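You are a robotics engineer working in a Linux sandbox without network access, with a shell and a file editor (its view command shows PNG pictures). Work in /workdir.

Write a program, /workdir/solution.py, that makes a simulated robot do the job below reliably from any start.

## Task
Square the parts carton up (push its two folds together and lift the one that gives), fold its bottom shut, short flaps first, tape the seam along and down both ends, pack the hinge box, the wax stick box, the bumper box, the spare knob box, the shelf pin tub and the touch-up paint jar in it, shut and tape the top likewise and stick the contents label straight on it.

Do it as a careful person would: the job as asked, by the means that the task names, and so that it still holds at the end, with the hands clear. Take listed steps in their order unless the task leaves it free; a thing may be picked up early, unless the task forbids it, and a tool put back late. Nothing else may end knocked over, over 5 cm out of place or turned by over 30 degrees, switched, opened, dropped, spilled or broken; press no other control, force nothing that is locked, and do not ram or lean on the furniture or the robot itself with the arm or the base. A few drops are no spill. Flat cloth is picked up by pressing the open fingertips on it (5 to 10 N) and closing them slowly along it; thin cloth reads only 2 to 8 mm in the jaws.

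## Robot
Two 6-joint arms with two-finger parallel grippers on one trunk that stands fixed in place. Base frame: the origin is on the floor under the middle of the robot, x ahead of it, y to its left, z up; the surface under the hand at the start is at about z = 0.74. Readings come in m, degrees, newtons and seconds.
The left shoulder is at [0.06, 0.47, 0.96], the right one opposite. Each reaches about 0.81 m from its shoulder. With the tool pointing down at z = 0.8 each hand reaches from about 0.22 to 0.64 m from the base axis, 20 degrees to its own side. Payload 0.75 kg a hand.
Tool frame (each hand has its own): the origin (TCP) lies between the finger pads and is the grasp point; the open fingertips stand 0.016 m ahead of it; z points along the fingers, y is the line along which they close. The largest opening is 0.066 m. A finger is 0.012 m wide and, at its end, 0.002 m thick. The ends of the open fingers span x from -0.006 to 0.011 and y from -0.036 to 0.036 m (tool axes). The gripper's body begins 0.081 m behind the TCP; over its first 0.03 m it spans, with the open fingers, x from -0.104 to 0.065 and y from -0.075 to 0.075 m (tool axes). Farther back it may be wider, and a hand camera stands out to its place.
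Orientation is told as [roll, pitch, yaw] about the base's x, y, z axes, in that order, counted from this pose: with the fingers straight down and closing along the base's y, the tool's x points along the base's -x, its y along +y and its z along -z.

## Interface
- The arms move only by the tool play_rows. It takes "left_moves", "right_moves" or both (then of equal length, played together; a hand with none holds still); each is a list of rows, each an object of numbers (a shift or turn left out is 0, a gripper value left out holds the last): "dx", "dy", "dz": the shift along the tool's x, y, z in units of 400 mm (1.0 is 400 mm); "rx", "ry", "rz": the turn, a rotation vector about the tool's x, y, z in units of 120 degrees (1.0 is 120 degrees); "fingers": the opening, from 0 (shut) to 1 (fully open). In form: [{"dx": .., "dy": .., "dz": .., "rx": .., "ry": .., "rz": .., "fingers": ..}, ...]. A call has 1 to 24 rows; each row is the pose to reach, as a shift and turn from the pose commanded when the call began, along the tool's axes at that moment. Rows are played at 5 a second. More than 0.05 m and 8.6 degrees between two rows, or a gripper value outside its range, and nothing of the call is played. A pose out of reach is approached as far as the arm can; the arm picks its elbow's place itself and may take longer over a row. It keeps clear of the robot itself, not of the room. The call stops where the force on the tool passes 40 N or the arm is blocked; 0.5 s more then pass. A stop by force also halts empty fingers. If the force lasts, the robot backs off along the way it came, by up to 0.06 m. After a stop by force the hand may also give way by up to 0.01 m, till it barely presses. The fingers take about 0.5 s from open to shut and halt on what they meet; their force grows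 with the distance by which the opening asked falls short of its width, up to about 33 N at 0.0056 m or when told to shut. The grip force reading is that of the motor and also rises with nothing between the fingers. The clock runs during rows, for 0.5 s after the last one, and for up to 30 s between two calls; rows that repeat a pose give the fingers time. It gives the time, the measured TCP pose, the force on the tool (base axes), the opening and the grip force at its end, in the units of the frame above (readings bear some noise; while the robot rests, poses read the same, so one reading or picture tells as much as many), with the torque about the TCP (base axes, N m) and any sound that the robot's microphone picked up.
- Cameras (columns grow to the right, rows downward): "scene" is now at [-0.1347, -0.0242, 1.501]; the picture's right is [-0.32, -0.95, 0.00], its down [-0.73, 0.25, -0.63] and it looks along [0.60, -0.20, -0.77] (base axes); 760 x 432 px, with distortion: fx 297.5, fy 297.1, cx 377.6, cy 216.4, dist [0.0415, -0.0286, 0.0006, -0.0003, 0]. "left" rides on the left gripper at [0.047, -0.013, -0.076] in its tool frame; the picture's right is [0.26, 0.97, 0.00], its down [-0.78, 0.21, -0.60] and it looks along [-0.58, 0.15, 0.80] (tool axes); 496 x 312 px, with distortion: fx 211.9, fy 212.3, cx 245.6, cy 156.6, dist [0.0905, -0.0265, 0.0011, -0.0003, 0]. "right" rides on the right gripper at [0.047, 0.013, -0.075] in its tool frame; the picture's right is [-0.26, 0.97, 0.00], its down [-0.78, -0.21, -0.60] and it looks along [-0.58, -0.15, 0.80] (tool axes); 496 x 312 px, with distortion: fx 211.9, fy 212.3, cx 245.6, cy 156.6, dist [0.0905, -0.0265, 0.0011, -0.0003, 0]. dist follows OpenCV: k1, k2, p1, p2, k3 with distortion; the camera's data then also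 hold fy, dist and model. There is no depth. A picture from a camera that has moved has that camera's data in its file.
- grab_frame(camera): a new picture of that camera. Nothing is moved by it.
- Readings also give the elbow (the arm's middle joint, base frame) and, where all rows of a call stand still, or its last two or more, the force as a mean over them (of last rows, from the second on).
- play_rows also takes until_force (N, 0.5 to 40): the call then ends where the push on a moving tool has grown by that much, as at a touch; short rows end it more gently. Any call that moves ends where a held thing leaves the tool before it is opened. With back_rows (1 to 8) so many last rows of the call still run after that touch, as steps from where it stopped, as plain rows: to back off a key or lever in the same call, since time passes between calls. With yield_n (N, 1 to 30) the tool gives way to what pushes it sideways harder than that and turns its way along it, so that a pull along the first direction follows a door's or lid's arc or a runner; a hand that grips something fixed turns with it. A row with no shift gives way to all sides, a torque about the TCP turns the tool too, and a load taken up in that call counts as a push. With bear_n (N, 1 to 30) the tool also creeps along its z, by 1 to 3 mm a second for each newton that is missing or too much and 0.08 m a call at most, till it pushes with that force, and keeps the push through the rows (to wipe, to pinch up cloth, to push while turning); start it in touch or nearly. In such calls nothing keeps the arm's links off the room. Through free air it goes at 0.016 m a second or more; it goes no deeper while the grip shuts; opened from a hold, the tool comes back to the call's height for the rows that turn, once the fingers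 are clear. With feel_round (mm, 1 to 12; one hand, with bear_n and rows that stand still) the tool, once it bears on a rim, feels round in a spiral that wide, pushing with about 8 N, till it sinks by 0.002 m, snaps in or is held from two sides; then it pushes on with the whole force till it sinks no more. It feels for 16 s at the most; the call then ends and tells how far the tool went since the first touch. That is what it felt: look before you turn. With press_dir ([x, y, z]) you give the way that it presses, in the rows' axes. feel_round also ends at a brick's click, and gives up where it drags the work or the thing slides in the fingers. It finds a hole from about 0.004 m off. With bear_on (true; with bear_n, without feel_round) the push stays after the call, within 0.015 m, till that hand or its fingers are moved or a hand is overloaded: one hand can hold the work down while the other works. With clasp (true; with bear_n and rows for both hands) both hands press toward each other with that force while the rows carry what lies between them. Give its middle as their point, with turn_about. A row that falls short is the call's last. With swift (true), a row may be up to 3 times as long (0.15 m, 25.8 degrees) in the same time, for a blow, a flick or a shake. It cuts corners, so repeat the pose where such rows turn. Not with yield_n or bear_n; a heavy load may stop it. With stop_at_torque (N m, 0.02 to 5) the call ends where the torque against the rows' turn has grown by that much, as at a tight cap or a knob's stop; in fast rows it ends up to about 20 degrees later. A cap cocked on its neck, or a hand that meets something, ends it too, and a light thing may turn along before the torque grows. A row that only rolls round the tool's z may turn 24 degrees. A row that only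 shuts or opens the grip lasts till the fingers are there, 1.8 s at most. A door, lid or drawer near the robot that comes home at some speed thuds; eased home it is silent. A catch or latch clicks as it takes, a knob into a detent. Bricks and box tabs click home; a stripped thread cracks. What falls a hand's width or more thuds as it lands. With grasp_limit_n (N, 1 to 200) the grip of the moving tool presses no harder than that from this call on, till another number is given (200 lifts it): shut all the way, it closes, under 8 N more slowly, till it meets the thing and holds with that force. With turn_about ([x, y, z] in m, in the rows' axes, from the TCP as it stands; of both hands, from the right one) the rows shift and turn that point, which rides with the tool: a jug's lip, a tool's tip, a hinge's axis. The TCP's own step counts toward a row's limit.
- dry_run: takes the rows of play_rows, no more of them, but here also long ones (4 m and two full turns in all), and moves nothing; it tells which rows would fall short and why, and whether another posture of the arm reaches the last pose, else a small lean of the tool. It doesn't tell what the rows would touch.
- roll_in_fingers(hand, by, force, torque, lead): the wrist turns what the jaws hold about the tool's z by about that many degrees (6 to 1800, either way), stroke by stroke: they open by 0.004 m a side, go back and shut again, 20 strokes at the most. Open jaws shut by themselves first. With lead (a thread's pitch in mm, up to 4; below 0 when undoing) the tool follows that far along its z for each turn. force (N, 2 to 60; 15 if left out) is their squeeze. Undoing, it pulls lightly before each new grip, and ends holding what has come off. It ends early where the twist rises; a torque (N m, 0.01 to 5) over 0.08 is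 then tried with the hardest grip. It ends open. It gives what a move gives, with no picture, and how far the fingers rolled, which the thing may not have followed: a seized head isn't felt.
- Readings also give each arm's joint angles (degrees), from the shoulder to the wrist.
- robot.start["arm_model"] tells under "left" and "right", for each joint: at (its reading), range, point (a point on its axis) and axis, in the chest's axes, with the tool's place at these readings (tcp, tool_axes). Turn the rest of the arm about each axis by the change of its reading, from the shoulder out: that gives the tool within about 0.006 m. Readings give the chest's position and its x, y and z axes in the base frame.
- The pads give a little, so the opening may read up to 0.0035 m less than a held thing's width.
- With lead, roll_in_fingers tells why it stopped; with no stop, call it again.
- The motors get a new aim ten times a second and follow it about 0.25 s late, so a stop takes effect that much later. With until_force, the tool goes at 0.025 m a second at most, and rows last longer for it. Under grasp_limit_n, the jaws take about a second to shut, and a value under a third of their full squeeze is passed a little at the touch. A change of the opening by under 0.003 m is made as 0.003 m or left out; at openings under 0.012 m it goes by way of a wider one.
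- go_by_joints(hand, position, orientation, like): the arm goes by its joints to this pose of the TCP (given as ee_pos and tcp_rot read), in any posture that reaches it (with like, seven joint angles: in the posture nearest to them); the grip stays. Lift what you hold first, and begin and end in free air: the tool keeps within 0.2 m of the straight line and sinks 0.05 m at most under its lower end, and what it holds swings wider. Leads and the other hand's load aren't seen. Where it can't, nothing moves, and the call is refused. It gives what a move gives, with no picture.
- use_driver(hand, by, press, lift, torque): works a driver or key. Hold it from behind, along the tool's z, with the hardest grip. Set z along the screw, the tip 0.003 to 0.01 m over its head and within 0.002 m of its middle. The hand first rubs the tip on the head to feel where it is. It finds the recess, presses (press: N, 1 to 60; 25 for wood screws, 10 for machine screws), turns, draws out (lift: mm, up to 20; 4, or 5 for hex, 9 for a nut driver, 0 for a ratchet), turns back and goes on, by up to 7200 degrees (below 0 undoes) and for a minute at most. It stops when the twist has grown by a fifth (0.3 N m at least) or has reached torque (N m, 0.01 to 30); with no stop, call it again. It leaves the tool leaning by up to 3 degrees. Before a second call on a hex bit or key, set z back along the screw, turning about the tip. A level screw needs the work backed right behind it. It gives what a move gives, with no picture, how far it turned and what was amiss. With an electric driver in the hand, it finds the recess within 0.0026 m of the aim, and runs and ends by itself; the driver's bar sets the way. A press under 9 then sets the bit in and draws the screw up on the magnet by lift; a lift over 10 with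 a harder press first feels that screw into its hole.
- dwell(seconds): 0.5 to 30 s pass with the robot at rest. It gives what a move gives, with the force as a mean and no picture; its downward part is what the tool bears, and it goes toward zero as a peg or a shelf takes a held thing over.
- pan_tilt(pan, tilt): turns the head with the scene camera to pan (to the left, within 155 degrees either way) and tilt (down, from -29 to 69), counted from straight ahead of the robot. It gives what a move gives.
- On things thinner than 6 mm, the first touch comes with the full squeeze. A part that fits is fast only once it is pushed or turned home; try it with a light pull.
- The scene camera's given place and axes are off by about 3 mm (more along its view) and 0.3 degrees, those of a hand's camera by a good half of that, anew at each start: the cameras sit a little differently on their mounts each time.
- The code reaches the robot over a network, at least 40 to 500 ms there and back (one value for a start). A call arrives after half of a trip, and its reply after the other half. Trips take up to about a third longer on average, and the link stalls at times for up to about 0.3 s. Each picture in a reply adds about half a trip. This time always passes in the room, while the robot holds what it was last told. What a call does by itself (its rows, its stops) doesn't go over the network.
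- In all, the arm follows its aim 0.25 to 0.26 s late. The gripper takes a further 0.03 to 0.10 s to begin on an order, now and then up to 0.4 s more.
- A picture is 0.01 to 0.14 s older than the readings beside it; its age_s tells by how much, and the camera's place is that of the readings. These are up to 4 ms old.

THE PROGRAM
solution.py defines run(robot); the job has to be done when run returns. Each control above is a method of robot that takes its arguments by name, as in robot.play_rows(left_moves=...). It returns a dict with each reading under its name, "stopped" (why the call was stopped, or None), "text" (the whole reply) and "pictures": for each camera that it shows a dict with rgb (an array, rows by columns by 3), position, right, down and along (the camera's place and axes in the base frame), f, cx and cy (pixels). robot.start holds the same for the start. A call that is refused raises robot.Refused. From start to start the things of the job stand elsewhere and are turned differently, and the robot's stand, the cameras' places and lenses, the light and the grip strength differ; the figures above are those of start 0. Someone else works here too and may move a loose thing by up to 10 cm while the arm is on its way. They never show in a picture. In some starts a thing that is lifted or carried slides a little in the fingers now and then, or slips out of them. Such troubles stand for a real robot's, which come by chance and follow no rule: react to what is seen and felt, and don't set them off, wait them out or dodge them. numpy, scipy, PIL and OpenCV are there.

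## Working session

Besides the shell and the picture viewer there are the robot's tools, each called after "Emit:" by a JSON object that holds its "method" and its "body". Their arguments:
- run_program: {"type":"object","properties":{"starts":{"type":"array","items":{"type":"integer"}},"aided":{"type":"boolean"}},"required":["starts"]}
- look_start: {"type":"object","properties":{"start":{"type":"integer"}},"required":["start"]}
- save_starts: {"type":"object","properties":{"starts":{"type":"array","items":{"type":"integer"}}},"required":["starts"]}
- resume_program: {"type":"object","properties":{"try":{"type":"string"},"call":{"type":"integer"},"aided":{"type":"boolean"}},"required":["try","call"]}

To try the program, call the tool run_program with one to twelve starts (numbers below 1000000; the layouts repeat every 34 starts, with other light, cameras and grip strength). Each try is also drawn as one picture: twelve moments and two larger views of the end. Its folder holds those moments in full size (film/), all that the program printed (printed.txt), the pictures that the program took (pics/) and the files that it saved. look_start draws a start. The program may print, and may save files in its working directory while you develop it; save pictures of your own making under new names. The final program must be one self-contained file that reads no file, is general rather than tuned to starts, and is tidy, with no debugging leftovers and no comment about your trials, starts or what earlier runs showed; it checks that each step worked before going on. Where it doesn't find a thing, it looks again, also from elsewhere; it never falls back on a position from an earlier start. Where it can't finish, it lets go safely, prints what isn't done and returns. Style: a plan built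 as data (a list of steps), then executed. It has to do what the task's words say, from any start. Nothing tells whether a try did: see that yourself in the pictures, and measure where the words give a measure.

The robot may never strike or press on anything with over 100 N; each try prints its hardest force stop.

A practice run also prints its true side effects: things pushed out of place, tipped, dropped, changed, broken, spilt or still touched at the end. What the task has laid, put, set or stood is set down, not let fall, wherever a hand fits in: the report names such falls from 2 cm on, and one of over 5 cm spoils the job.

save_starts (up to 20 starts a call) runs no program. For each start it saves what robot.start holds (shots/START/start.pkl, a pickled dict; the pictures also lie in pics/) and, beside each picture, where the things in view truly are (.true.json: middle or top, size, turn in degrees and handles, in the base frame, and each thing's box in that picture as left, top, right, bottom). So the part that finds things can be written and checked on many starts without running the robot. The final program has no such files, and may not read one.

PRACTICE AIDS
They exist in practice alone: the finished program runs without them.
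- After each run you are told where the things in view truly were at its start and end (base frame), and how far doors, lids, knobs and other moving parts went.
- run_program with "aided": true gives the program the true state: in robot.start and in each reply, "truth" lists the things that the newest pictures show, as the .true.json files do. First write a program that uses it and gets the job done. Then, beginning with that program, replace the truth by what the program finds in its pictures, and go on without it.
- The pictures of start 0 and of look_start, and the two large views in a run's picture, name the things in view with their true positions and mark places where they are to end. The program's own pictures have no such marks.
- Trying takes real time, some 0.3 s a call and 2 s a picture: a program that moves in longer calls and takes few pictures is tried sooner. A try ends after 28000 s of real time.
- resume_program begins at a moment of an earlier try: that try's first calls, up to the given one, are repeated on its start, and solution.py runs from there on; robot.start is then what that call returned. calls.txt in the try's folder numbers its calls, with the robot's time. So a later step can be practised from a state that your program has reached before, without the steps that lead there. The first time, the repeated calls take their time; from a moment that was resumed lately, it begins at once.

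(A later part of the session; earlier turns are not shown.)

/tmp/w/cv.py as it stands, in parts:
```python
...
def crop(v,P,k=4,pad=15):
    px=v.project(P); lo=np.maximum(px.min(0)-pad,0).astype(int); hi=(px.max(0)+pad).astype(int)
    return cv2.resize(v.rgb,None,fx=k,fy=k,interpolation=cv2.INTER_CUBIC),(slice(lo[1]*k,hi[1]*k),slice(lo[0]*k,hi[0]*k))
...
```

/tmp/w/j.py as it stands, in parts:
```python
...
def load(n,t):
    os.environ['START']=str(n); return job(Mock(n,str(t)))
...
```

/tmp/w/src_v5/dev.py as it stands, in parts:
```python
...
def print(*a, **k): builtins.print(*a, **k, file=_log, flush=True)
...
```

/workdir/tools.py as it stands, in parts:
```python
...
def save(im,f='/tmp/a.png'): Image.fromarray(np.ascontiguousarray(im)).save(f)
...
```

```bash
cd /workdir; grep -n -E "LABEL_SPOT|LABEL" solution.py | head -20; sed -n '/^PLAN/,$p' solution.py; sed -n 2745,2790p solution.py
```

```text
1266:LABEL, LABEL_LEVEL, LABEL_ACROSS = vec(0.114, 0.076), TABLE + 0.075, 0.044
1280:        return [block(self.middle, (*LABEL, 0.002), self.axes)]
1400:def find_label(view, low, high, level=LABEL_LEVEL, yaw=0.0):
1404:    scores = np.array([contrast(top, 0.003, border(LABEL - 0.01), border(LABEL + 0.016), turn) for turn in yaws])
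1413:        return level_shape(border(LABEL + x[3], 1) + feeder.middle[2] * Z)(x)
1423:        thirds = [LABEL[0] / 3 * rot(Y, slope) @ X for slope in x[5:]]
1424:        spine = np.cumsum([-LABEL[0] / 2 * X] + thirds, 0)
1425:        points = np.vstack([spine + LABEL[1] / 2 * Y, spine[::-1] - LABEL[1] / 2 * Y]) - PINCH
1827:    way = [tip(K.at(SIDE[hand] * (PINCH[0] + 0.016 * min(1, up / 0.05) ** 2), PINCH[1] + LABEL_ACROSS, up + 0.002), axes)
1835:    return [(*tip(K.at(-SIDE[hand] * toward, LABEL_ACROSS, up), axes), -force * Z)
2625:LABEL_TURNS = (-55, -60, -50, -65, -45, -70, -40, -35, -30, -25)
2626:LABEL_PLACES = {L: places_round(0.355, -0.15, -56, (-0.012, 0.067, -0.09, 0.065), (-5, 0, -10, -15)),
2640:        return best_of(LABEL_TURNS, ratings, 0.014)
2653:        for self.pincher, places in LABEL_PLACES.items():
PLAN = [
    Step("calibrate the arms and cameras", [(Job.calibrate,)], 2),
    Step("find the things", [(Job.survey,)]),
    *(Step("set the items aside", [(Job.clear_one,)], 5) for _ in ITEMS),
    Step("square the carton up", [(Job.slide_flat,), (Job.square,), (Job.check_square,)], 5),
    Step("stand the carton bottom up", [(Job.bring_to_closing_place, ON_FLAPS)]),
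    *closing("bottom", ON_FLAPS),
    Step("turn the carton over", [(Job.bring_to_packing_place,)]),
    *(Step(f"pack the {name}", [(Job.bring_to_packing_place,), (Job.pack, name)], 5) for name in BERTHS),
    *closing("top", UPRIGHT),
    Step("lay the label on", [(Job.take_label,), (Job.lay_label,)]),
    Step("press the label on, straight", [(Job.press_label,)], 2),
]


def run(robot):
    MOUNT.update(NOMINAL)
    job = Job(robot)
    left = []
    for step in PLAN:
        if any(missed.vital for missed in left) or not job.carry_out(step):
            left.append(step)
    job.attempt(Job.rest)
    print("Not done: " + "; ".join(dict.fromkeys(step.what for step in left)) if left else "The carton is packed, taped and labelled.")
        loose = [name for name in self.items if name not in self.packed]
        for name in loose:
            self.note_item(self.items[name])
        if loose:
            self.note_items(self.scene(10), loose)
        if self.gun_home and self.held[R] is None:
            self.see_fallen_gun()
        if self.items and self.held[L] is None:
            self.look_for_lost()

    def look_for_carton(self, before):
        """Find the carton again, as it is thought to be or as it was before."""
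        if before is not None:
            view = self.scene()
            carton, share = best_fit(seek_carton(guess, view) for guess in (before, self.carton))
            self.note_carton(carton if share > 0.8 else before)

    def attempt(self, action, *arguments):
        """Whatever goes wrong in an action, the job must get the chance to let go safely."""
        try:
            action(self, *arguments)
        except Exception as trouble:
            print("Trouble:", trouble if isinstance(trouble, Trouble) else repr(trouble))
            self.cramped |= isinstance(trouble, OutOfReach)
            return False
        return True

    def carry_out(self, step):
        """Do a step; after any trouble, clear the hands, look again and start it anew."""
        before, self.cramped = self.carton, False
        for _ in range(step.tries):
            if all(self.attempt(*action) for action in step.actions):
                return True
            for action in ((Job.empty_hands,), (Job.rest,), (Job.look_round,), (Job.look_for_carton, before)):
                self.attempt(*action)
        return False


Step = namedtuple("Step", "what actions tries vital", defaults=(4, True))


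def closing(end, stance):
    place = Job.bring_to_closing_place, stance
    return [Step(f"fold the {end} shut, short flaps first", [place, (Job.fold, "short"), (Job.fold, "long")]),
            Step(f"tape the {end}", [place, (Job.tape,), (Job.check_tape,)], 5),
            Step("put the tape gun back", [(Job.restore_gun,)], 2, vital=False)]
```

```bash
cd /workdir; sed -n 2395,2420p solution.py; sed -n 2455,2640p solution.py
```

```text
        self.check_holding(R)
        views = [self.look(R), self.scene(-25)]
        (p, axes), share = fit_grip(*gun_outlines(), self.gun_grip, self.pose(R), views, (0.012, 0.006, 0.003))
        if share > 0.3:
            known, seen = (vec(p[0], *self.gun_grip[0][1:]), self.gun_grip[1]), (p, rot(Y, -2.6) @ axes)
            self.hold_gun(between(known, seen, trust if pivot_between(known, seen) < 7 else 1))
        return self.gun_grip

    def return_gun(self):
        down, up = self.gun_ways(self.gun)
        self.make_ready(R, (down + up)[::-1])
        grip = self.see_gun_in_hand()
        down, up = self.gun_ways(self.gun, grip if pivot_between(grip, GUN_GRIP) < 15 else (grip[0], GUN_GRIP[1]))
        self.go(R, *raised(up[-2], 0.015))
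        self.settle(R)
        self.trace({R: up[-2::-1]}, step=0.012)
        self.let_go(R)
        self.trace({R: [between(up[0], down[-1], 0.5)]})
        self.grip(R, 0.7)
        self.trace({R: down[-2::-1]})
        self.things["gun"] = self.gun.blocks()

    def see_fallen_gun(self):
        """Unless the head camera shows the gun lying on its side, the right hand's camera looks too, from above."""
        region, blocks = ((0.15, self.mark[1] - 0.55), (0.8, 0.15)), self.things["carton"]
        self.rest(R)
        """See that the gun lies as it did; if it has fallen, turn it onto its side and bring it back."""
        for _ in range(7 if self.gun_home else 0):
            gun, home = self.see_fallen_gun(), self.gun_home
            if gun.roll == 0 and np.linalg.norm(gun.at(HUB) - home.at(HUB)) < 0.03 and abs(wrap(gun.yaw - home.yaw)) < 12:
                self.gun_home = None
                return
            rating, move = best_of(self.righting_options(gun), lambda move: self.righting_ratings(gun, *move), 0.008)
            if rating < -0.005:
                break
            down, along, away, _ = righting_way(gun, *move)
            self.make_ready(R, down + along + away, 1)
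            self.settle(R)
            self.trace({R: down[1:]}, step=0.015)
            if self.grip(R, 0) > 0.012:
                self.arm[R].load = 4.3, np.zeros(3)
                self.trace({R: along}, step=0.015, turn=4)
            else:
                away = down[-2::-1]
            self.let_go(R)
            self.grip(R, 1)
            self.trace({R: away}, step=0.012)
            self.things["gun"] = move[0].blocks()
        if self.gun_home:
            raise Trouble("the tape gun is not back in its place")

    def roll(self, way):
        for point in way:
            self.trace({R: [point]}, step=0.01)
        if not self.arm[R].push.any():
            self.settle(R)

    def start_strip(self, K):
        """Roll the tape up the far wall; once its end sticks, it is heard ripping off the roll."""
        grip = self.see_gun_in_hand(0.75)
        if (pivot_between(grip, GUN_GRIP) > 15 or np.linalg.norm(grip[0] - GUN_GRIP[0]) > 0.02
                or self.reach(R, sum(tape_ways(K, grip), [])) < 0.002):
            raise Trouble("the tape gun has turned in the fingers")
        for force in (self.tape_force, 11):
            approach, up, over, on, *_ = tape_ways(K, grip, force)
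            self.roll(approach)
            self.heard = ""
            self.roll(up)
            if "rip" in self.heard:
                self.roll(over)
                self.roll(on)
                return
        raise Trouble("the tape does not stick")

    def finish_strip(self, K):
        ways = tape_ways(K, self.see_gun_in_hand(), self.tape_force)[4:]
        if self.reach(R, sum(ways, [])) < 0.002:
            raise Trouble("the tape gun has turned in the fingers")
        for way in ways:
            self.roll(way)

    def tape(self):
        """The left hand holds the flaps shut until the tape does, and then steadies the carton."""
        K = self.see_placed_carton()
        if self.taped == K.stance:
            return
        self.rest(L)
        self.take_gun()
        way = sum(tape_ways(K, self.gun_grip), [])
        self.glide(R, way[0])
        self.make_ready(R, way)
        K = self.get_ready(self.see_placed_carton, lambda K: {L: hold_way(K)}, {L: 1})
        self.press(hold_way(K), 1)
        self.note_carton(K.with_flaps(90, 90))
        K = self.see_carton()
        self.start_strip(K)
        self.lift_off(L)
        self.press(side_hold_way(K), 0)
        self.finish_strip(K)
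        self.taped = K.stance
        self.lift_off(L)
        self.return_gun()

    def check_tape(self):
        """Each hand's camera looks at its end of the strip."""
        self.rest(L)
        K = self.see_carton()
        for hand, side in ((R, 1), (L, -1)):
            view = self.view_from(hand, K.at(side * 0.27, 0, 0.12), K.at(side * 0.1, 0, -0.02))
            places = [(side * along, 0.002) for along in (0.01, 0.04, 0.07, 0.1)] + [(side * 0.124, up) for up in (-0.012, -0.022, -0.032)]
            if any(tape_contrast(view, K, *place) < 0.15 for place in places):
                self.taped, self.tape_force = None, min(self.tape_force + 1.5, 8)
                raise Trouble("the tape does not run along the whole seam and down both ends")


# ---------------------------------------------------------------- packing and labelling

class Packer(Sealer):
    def rate_berth(self, K, item, grip):
        return self.rate(L, packing_way(K, item, grip), item.fingers(0.01), NOT_CARTON + (item.name,))

    def packing_ratings(self, K):
        yield self.clearance(K.surface()) - 0.005
        yield self.room_on_bench(K)
        for item, worths in self.waiting:
            yield max(min(self.rate_berth(K, item, grip), worth) for grip, worth in zip(packing_grips(item), worths))
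        stage = carry_stages(K, K)[0]
        yield self.rate_both(joined(beside(stage), clasp(*stage)), CLASP_FINGERS, NOT_CARTON)

    def grip_worths(self, item):
        """A packing grip counts for little if the item would first have to be moved for it, and need not be for another."""
        takes = [self.ranked_grips(L, item, [grip])[0][0] > 0.002 for grip in packing_grips(item)]
        return [np.inf if take or not any(takes) else 0.003 for take in takes]

    def bring_to_packing_place(self):
        self.waiting = [(self.items[name], self.grip_worths(self.items[name])) for name in BERTHS if name not in self.packed]
        places = places_round(0.36, 0, -78, (-0.048, 0.04, -0.075, 0.05), (0, 6, -6, 12, -12, 18))
        self.relocate(self.packing_ratings, *self.best_place(self.packing_ratings, places, UPRIGHT))

    def packing_grip(self, item):
        """The item as it is to be gripped, and the grip; None if the left hand cannot bring it from its place to its berth."""
        grips = [grip for grip in packing_grips(item) if self.rate_berth(self.carton, item, grip) > 0.002]
        options = [option for grip in grips for option in self.ranked_grips(L, item, [grip])[:1] if option[0] > 0]
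        return max(options, key=lambda option: min(option[0], 0.005))[1:] if options else None

    def pack(self, name):
        def choose(item):
            choice = self.packing_grip(item)
            if choice is None:
                raise OutOfReach(f"the left hand cannot bring the {name} into the carton")
            return choice

        try:
            if self.packing_grip(self.items[name]) is None:
                self.set_aside(name, lambda spot: self.packing_grip(spot) is not None)
            self.put_in(*self.pick(L, name, choose))
        except Missing as trouble:
            print("Looking into the carton, as", trouble)
        K = self.carton
        share = share_inside(self.items[name], K, self.view_from(L, K.at(0, 0, 0.27), K.at(0, 0, -0.08)))
        if share < 0.55:
            raise Trouble(f"the {name} is not in the carton")
        self.things.pop(name, None)
        self.lost.discard(name)
        self.packed.append(name)

    def lower_in(self, way):
        """Lower the held item between the flaps; if something is in the way, go up again."""
        self.go(L, *way[0])
        self.settle(L)
        for pose in way[1:3]:
            if not self.go(L, *pose, step=0.012) or self.lag(L) > 0.016:
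                self.go(L, vec(*self.target(L)[0][:2], way[0][0][2]), way[0][1], step=0.015)
                return False
            self.settle(L, 0.002, 2)
        return True

    def put_in(self, item, grip):
        for inset in (0.25, 0.45, 0.05):
            K = self.get_ready(self.see_placed_carton, lambda K: {L: packing_way(K, item, grip, inset)}, {L: None})
            way = packing_way(K, item, grip, inset)
            self.check_holding(L)
            if self.lower_in(way):
                break
        else:
            raise Trouble(f"the way into the carton is blocked for the {item.name}")
        if not self.trace({L: way[3:]}, step=0.006):
            self.lower(L, way[-1])
        self.settle(L, 0.003, 1)
        self.check_holding(L)
        self.let_go(L)
        self.grip(L, max(item.fingers(0.01), (self.arm[L].opening + 0.011) / FULL_OPENING))
        self.go(L, *raised(way[-1], 0.03), step=0.012)
        self.go(L, *way[0])


LABEL_TURNS = (-55, -60, -50, -65, -45, -70, -40, -35, -30, -25)
LABEL_PLACES = {L: places_round(0.355, -0.15, -56, (-0.012, 0.067, -0.09, 0.065), (-5, 0, -10, -15)),
                R: places_round(0.365, -0.1, -96, (-0.048, 0.04, -0.09, 0.11), (0, -6, 6, -12, 12))}


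class Labeller(Packer):
    pincher = L

    def best_turn(self, K):
        """How well the label can be brought onto the carton, and with the fingers turned how far from its length."""
        def ratings(turn):
            yield self.rate(hand, laying_way(K, hand, turn), 0, skip)
            yield self.rate(hand, pinching_way(self.feeder, hand, turn), 0.35, skip, K.blocks()) + 0.002

        hand, skip = self.pincher, NOT_CARTON + ("label",)
        return best_of(LABEL_TURNS, ratings, 0.014)
```

```bash
cd /workdir; cat > /tmp/w/lst.py <<'E'
import glob, json, sys, numpy as np
s=sys.argv[1]
for f in sorted(glob.glob(f'runs/122_start{s}/pics/*_left.json')+glob.glob(f'runs/122_start{s}/pics/*_right.json'), key=lambda f:int(f.split('/')[-1].split('_')[0])):
    j=json.load(open(f)); print(f.split('/')[-1][:-5], np.round(j['position'],2), np.round(j['along'],2))
E
python3 /tmp/w/lst.py 424 | tail -48
```

```text
068_right [ 0.51 -0.11  1.04] [-0.05 -0.59 -0.8 ]
072_right [ 0.52 -0.31  1.03] [-0.72  0.28 -0.63]
096_left [0.31 0.01 0.91] [ 0.6   0.29 -0.75]
099_left [0.31 0.01 0.83] [ 0.59  0.3  -0.75]
120_left [0.4  0.08 0.91] [ 0.64  0.15 -0.76]
124_left [0.4  0.08 0.83] [ 0.64  0.14 -0.76]
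144_right [ 0.32 -0.07  0.92] [ 0.56  0.17 -0.81]
150_right [ 0.32 -0.07  0.84] [ 0.56  0.17 -0.81]
164_left [0.31 0.01 0.91] [ 0.64  0.15 -0.75]
167_left [0.31 0.01 0.83] [ 0.64  0.13 -0.75]
182_left [ 0.33 -0.02  0.86] [ 0.98  0.07 -0.17]
186_left [ 0.38 -0.02  0.8 ] [ 0.98  0.07 -0.17]
207_left [0.56 0.23 0.87] [ 0.32 -0.81 -0.49]
211_left [0.57 0.19 0.8 ] [ 0.27 -0.83 -0.49]
237_right [ 0.42 -0.09  0.92] [ 0.57 -0.01 -0.82]
243_right [ 0.42 -0.09  0.85] [ 0.58  0.05 -0.81]
259_left [0.31 0.01 0.92] [ 0.64  0.14 -0.75]
264_left [0.31 0.01 0.84] [ 0.64  0.13 -0.76]
392_right [ 0.5  -0.66  0.94] [-0.55 -0.11 -0.83]
410_right [ 0.43 -0.44  0.94] [ 0.96 -0.28  0.1 ]
430_right [ 0.32 -0.21  1.08] [0.84 0.19 0.51]
452_right [ 0.45 -0.54  0.92] [-0.4  -0.84 -0.36]
468_right [ 0.49 -0.37  1.05] [-0.51  0.65 -0.56]
471_left [0.27 0.12 1.05] [ 0.33 -0.81 -0.48]
513_left [0.41 0.39 0.92] [ 0.42  0.17 -0.89]
516_left [0.39 0.39 0.84] [ 0.41  0.15 -0.9 ]
534_left [ 0.36 -0.01  1.12] [-0.14  0.01 -0.99]
542_left [0.24 0.57 0.86] [ 0.94  0.04 -0.34]
547_left [0.29 0.57 0.79] [ 0.94  0.02 -0.33]
567_left [ 0.36 -0.01  1.1 ] [ 0.08  0.27 -0.96]
575_left [0.27 0.49 0.91] [ 0.68  0.11 -0.72]
580_left [0.28 0.49 0.83] [ 0.69  0.07 -0.72]
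600_left [ 0.35 -0.01  1.1 ] [ 0.14  0.26 -0.95]
605_left [0.28 0.68 0.92] [ 0.6   0.12 -0.79]
609_left [0.29 0.68 0.84] [ 0.61  0.1  -0.79]
627_left [ 0.35 -0.02  1.11] [-0.11  0.17 -0.98]
632_left [0.25 0.27 0.89] [ 0.79  0.35 -0.51]
636_left [0.28 0.28 0.81] [ 0.78  0.34 -0.52]
659_left [ 0.35 -0.02  1.11] [-0.13  0.09 -0.99]
664_left [0.39 0.3  0.91] [ 0.71  0.12 -0.69]
667_left [0.4  0.3  0.83] [ 0.71  0.11 -0.69]
692_left [ 0.35 -0.01  1.1 ] [ 0.14  0.27 -0.95]
767_right [ 0.5  -0.67  0.93] [-0.56 -0.08 -0.83]
787_right [ 0.47 -0.44  0.89] [ 0.96 -0.23  0.16]
809_right [ 0.35 -0.21  1.  ] [0.83 0.21 0.52]
830_right [ 0.46 -0.54  0.92] [-0.44 -0.82 -0.36]
846_right [ 0.52 -0.38  0.96] [-0.52  0.69 -0.51]
849_left [0.29 0.11 0.96] [ 0.33 -0.81 -0.48]
```

```bash
cd /workdir; cat > /tmp/w/chk.py <<'E'
import glob, json, sys, numpy as np
from PIL import Image, ImageDraw
def pics(s, cam):
    return [(f[:-5]+'.png', json.load(open(f))) for f in sorted(glob.glob(f'runs/122_start{s}/pics/*_{cam}.json'), key=lambda f:int(f.split('/')[-1].split('_')[0]))]
A = Image.new('RGB',(4*400,3*330)); B = Image.new('RGB',(8*210,6*170))
for k,s in enumerate(range(424,436)):
    f = [f for f,j in pics(s,'left') if j['position'][2]>1.07 and j['along'][2]<-0.9][-1]
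    im = Image.open(f).convert('RGB').crop((133,60,363,250)).resize((400,330),Image.LANCZOS)
    ImageDraw.Draw(im).text((4,4),f'{s} '+f.split('/')[-1],fill=(255,255,0)); A.paste(im,(400*(k%4),330*(k//4)))
    n = lambda f:int(f.split('/')[-1].split('_')[0])
    L = [f for f,j in pics(s,'left') if j['position'][2]>0.93 and -0.62<j['along'][2]<-0.38 and j['along'][1]<-0.6]
    Rr = pics(s,'right'); row=[]
    for f in L:
        r=[g for g,j in Rr if 0<n(f)-n(g)<12]
        if r: row += [r[-1], f]
    print(s,[x.split('/')[-1] for x in row])
    for i,f in enumerate(row[:2]+row[-2:]):
        im = Image.open(f).convert('RGB').crop((118,50,378,260)).resize((210,170),Image.LANCZOS)
        ImageDraw.Draw(im).text((3,3),f'{s} '+f.split('/')[-1],fill=(255,255,0)); B.paste(im,(210*(4*(k%2)+i),170*(k//2)))
A.save('/tmp/w/in122.png'); B.save('/tmp/w/tape122.png')
E
python3 /tmp/w/chk.py
```

```text
424 ['468_right.png', '471_left.png', '846_right.png', '849_left.png']
425 ['470_right.png', '473_left.png', '840_right.png', '843_left.png']
426 ['528_right.png', '531_left.png', '917_right.png', '920_left.png']
427 ['444_right.png', '447_left.png', '882_right.png', '885_left.png']
428 ['444_right.png', '447_left.png', '804_right.png', '807_left.png']
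429 ['400_right.png', '403_left.png', '746_right.png', '749_left.png']
430 ['478_right.png', '481_left.png', '843_right.png', '846_left.png']
431 ['424_right.png', '427_left.png', '796_right.png', '799_left.png']
432 ['503_right.png', '506_left.png', '893_right.png', '896_left.png']
433 ['448_right.png', '451_left.png', '810_right.png', '813_left.png']
434 ['457_right.png', '460_left.png', '831_right.png', '834_left.png']
435 ['488_right.png', '491_left.png', '868_right.png', '871_left.png']
```

View /tmp/w/in122.png

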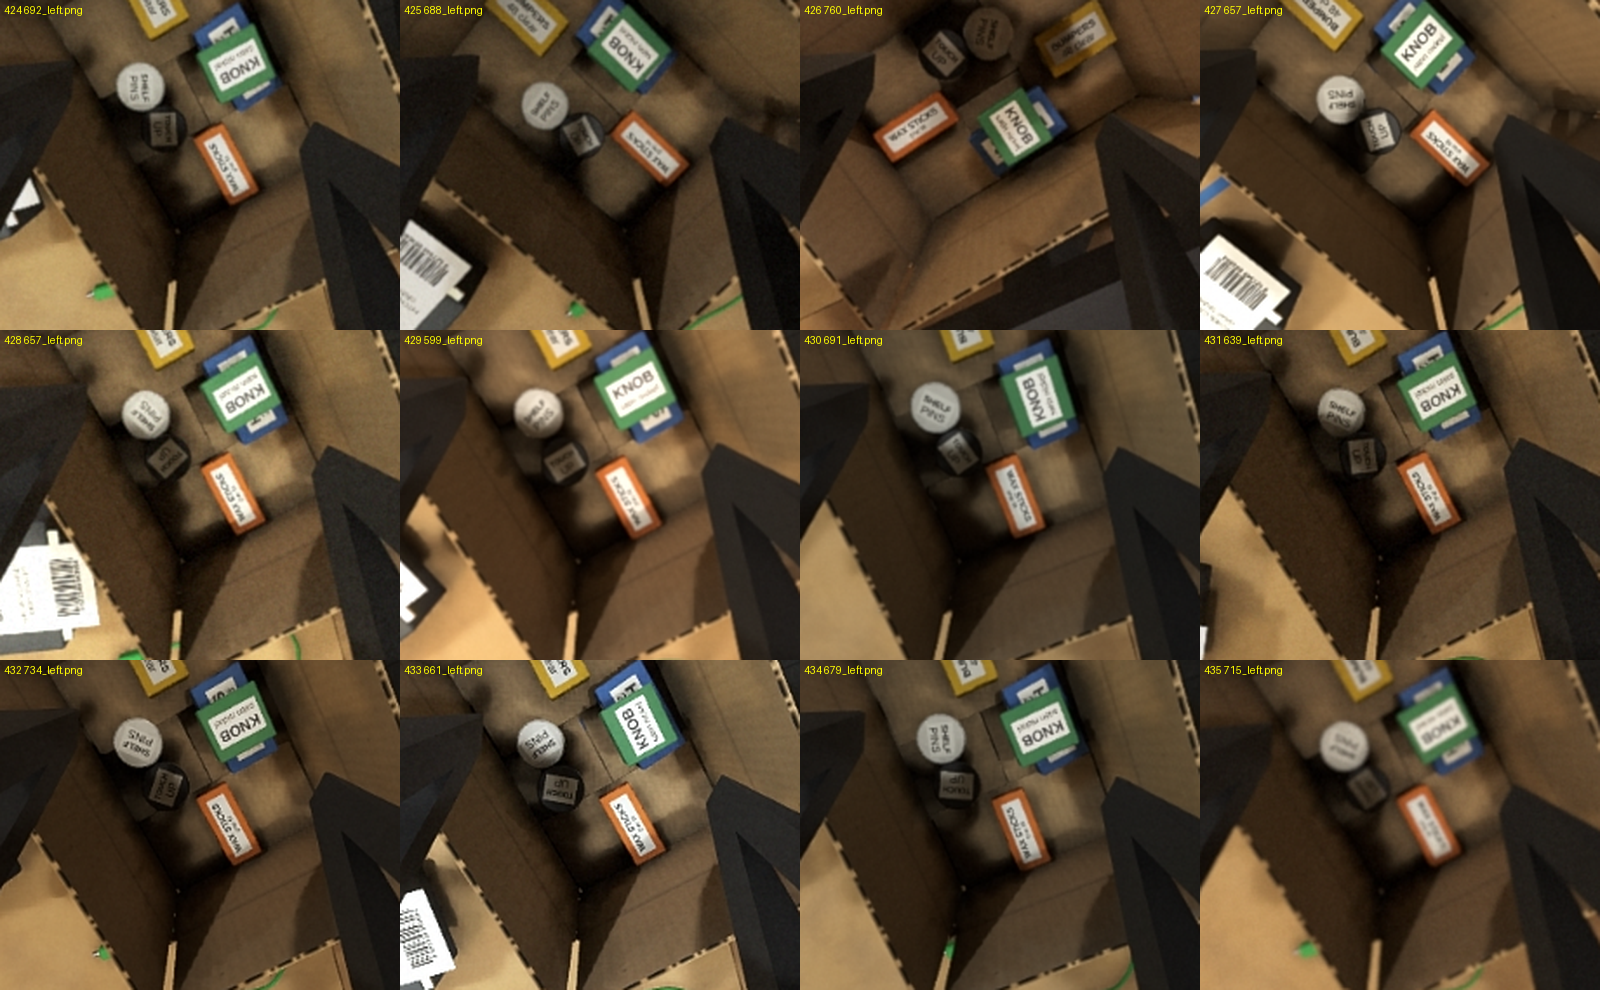

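View /tmp/w/tape122.png

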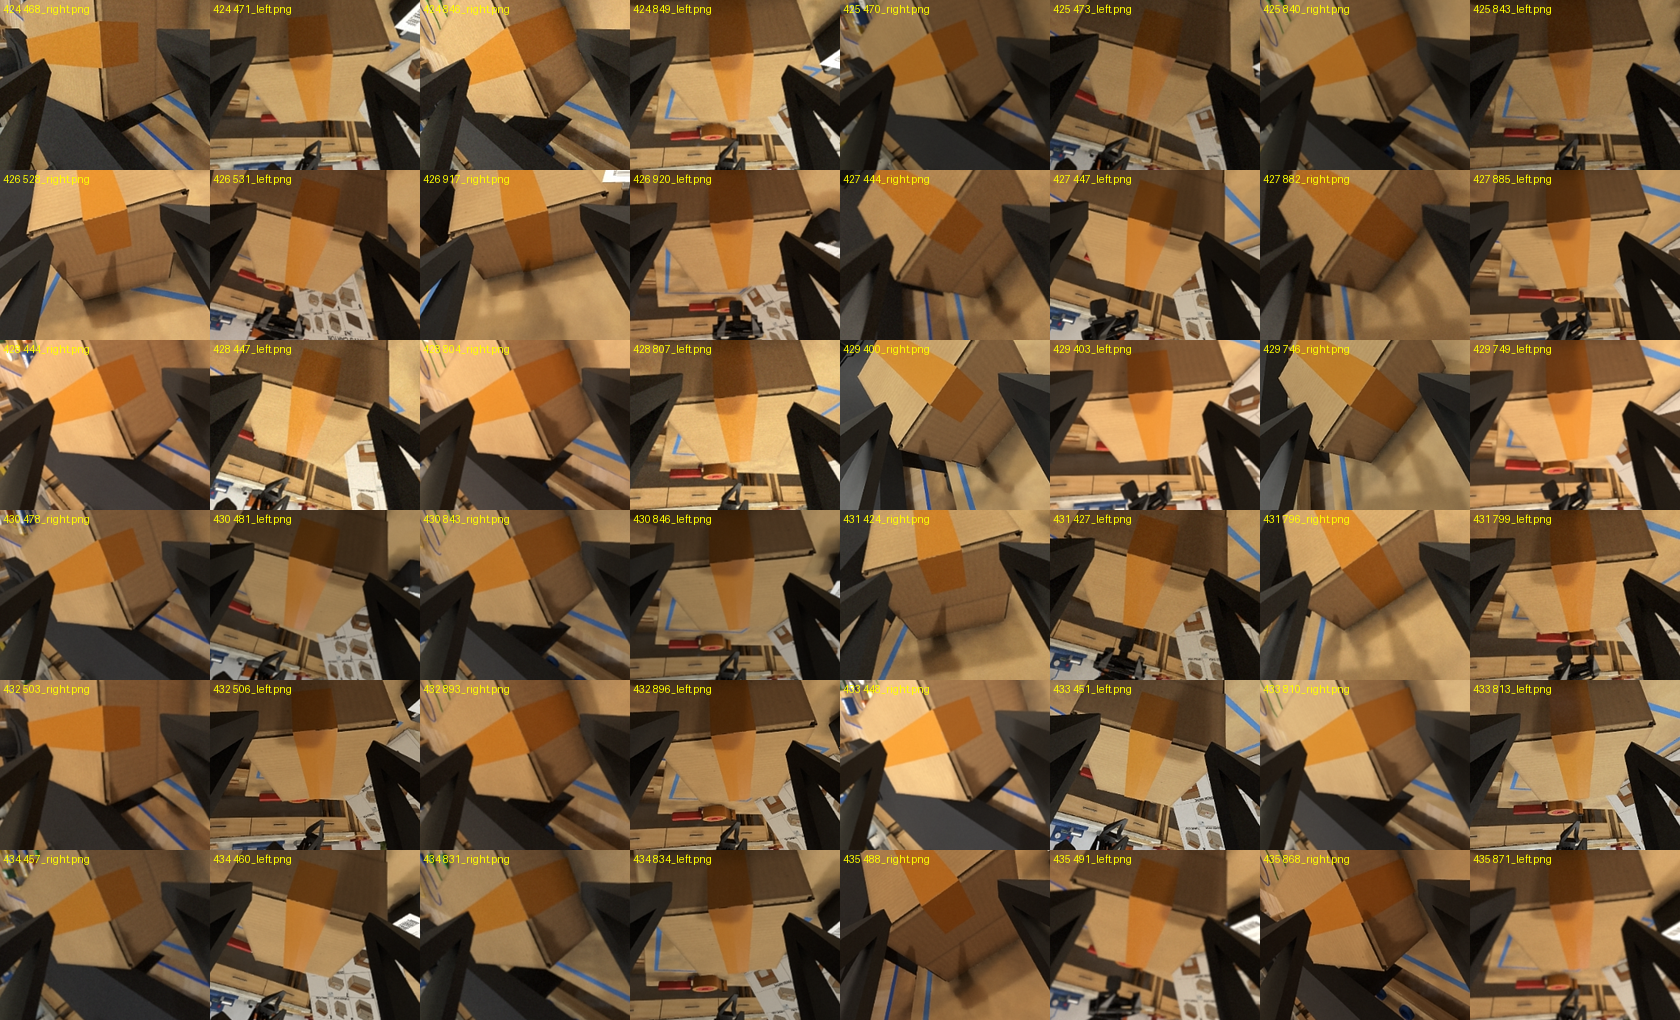

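View /workdir/runs/122_start432/film.png

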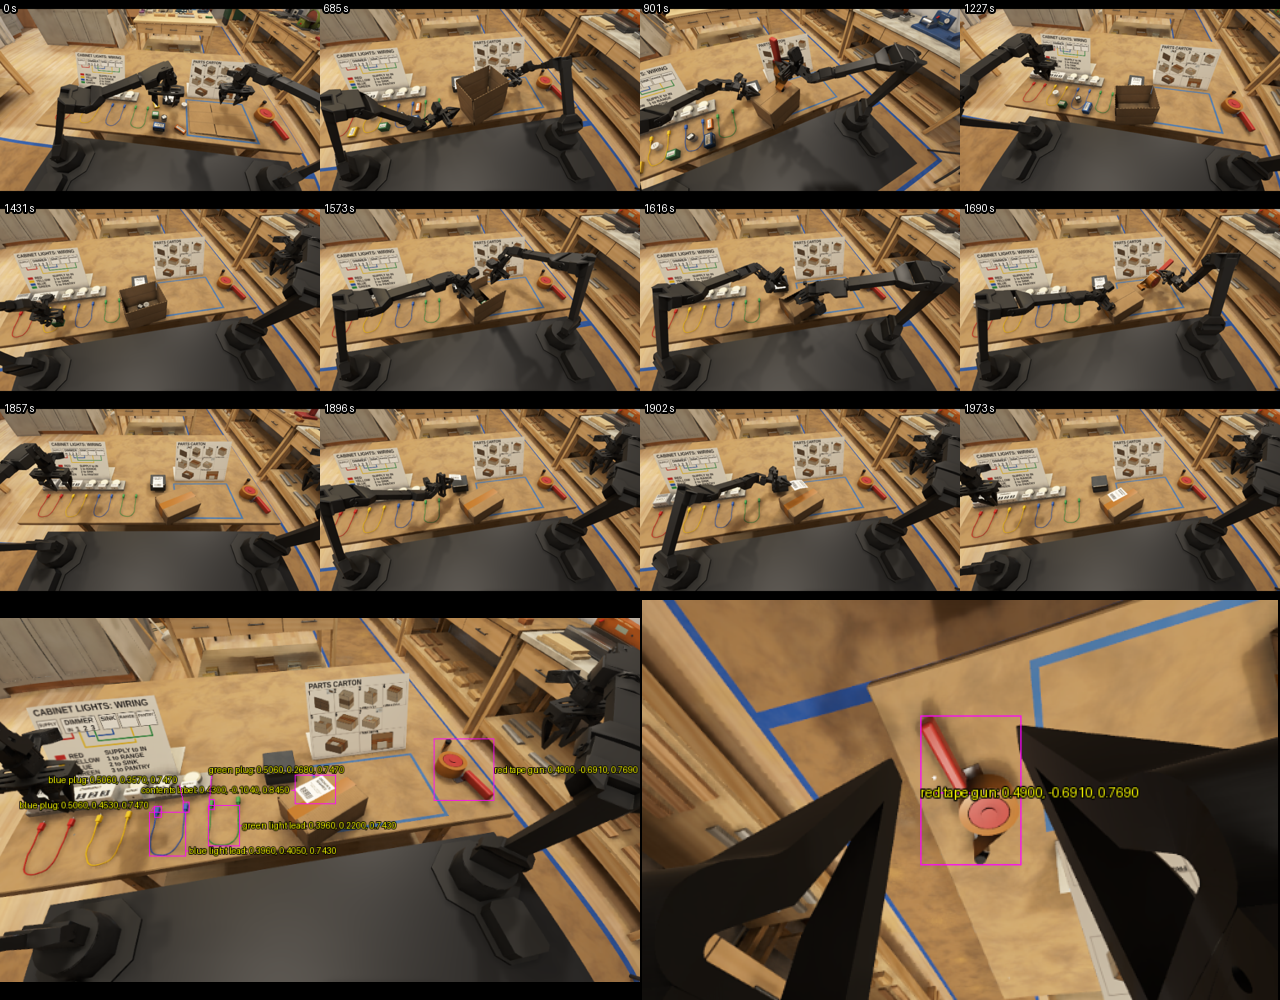

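```bash
cd /workdir; cmp solution.py runs/122_start432/solution.py && cmp solution.py /tmp/w/final_v5.py && echo same; grep -n -E "^(import|from) " solution.py; grep -n -i -E "start [0-9]|run [0-9]|trial|earlier run|practice|debug|todo" solution.py; grep -c "" solution.py
```

```text
same
7:from collections import namedtuple
8:from functools import lru_cache
9:from itertools import chain as one_by_one, product
11:import cv2
12:import numpy as np
13:from scipy import ndimage
14:from scipy.optimize import least_squares
15:from scipy.sparse.csgraph import dijkstra
16:from scipy.spatial.distance import cdist
17:from scipy.spatial.transform import Rotation
2816
```

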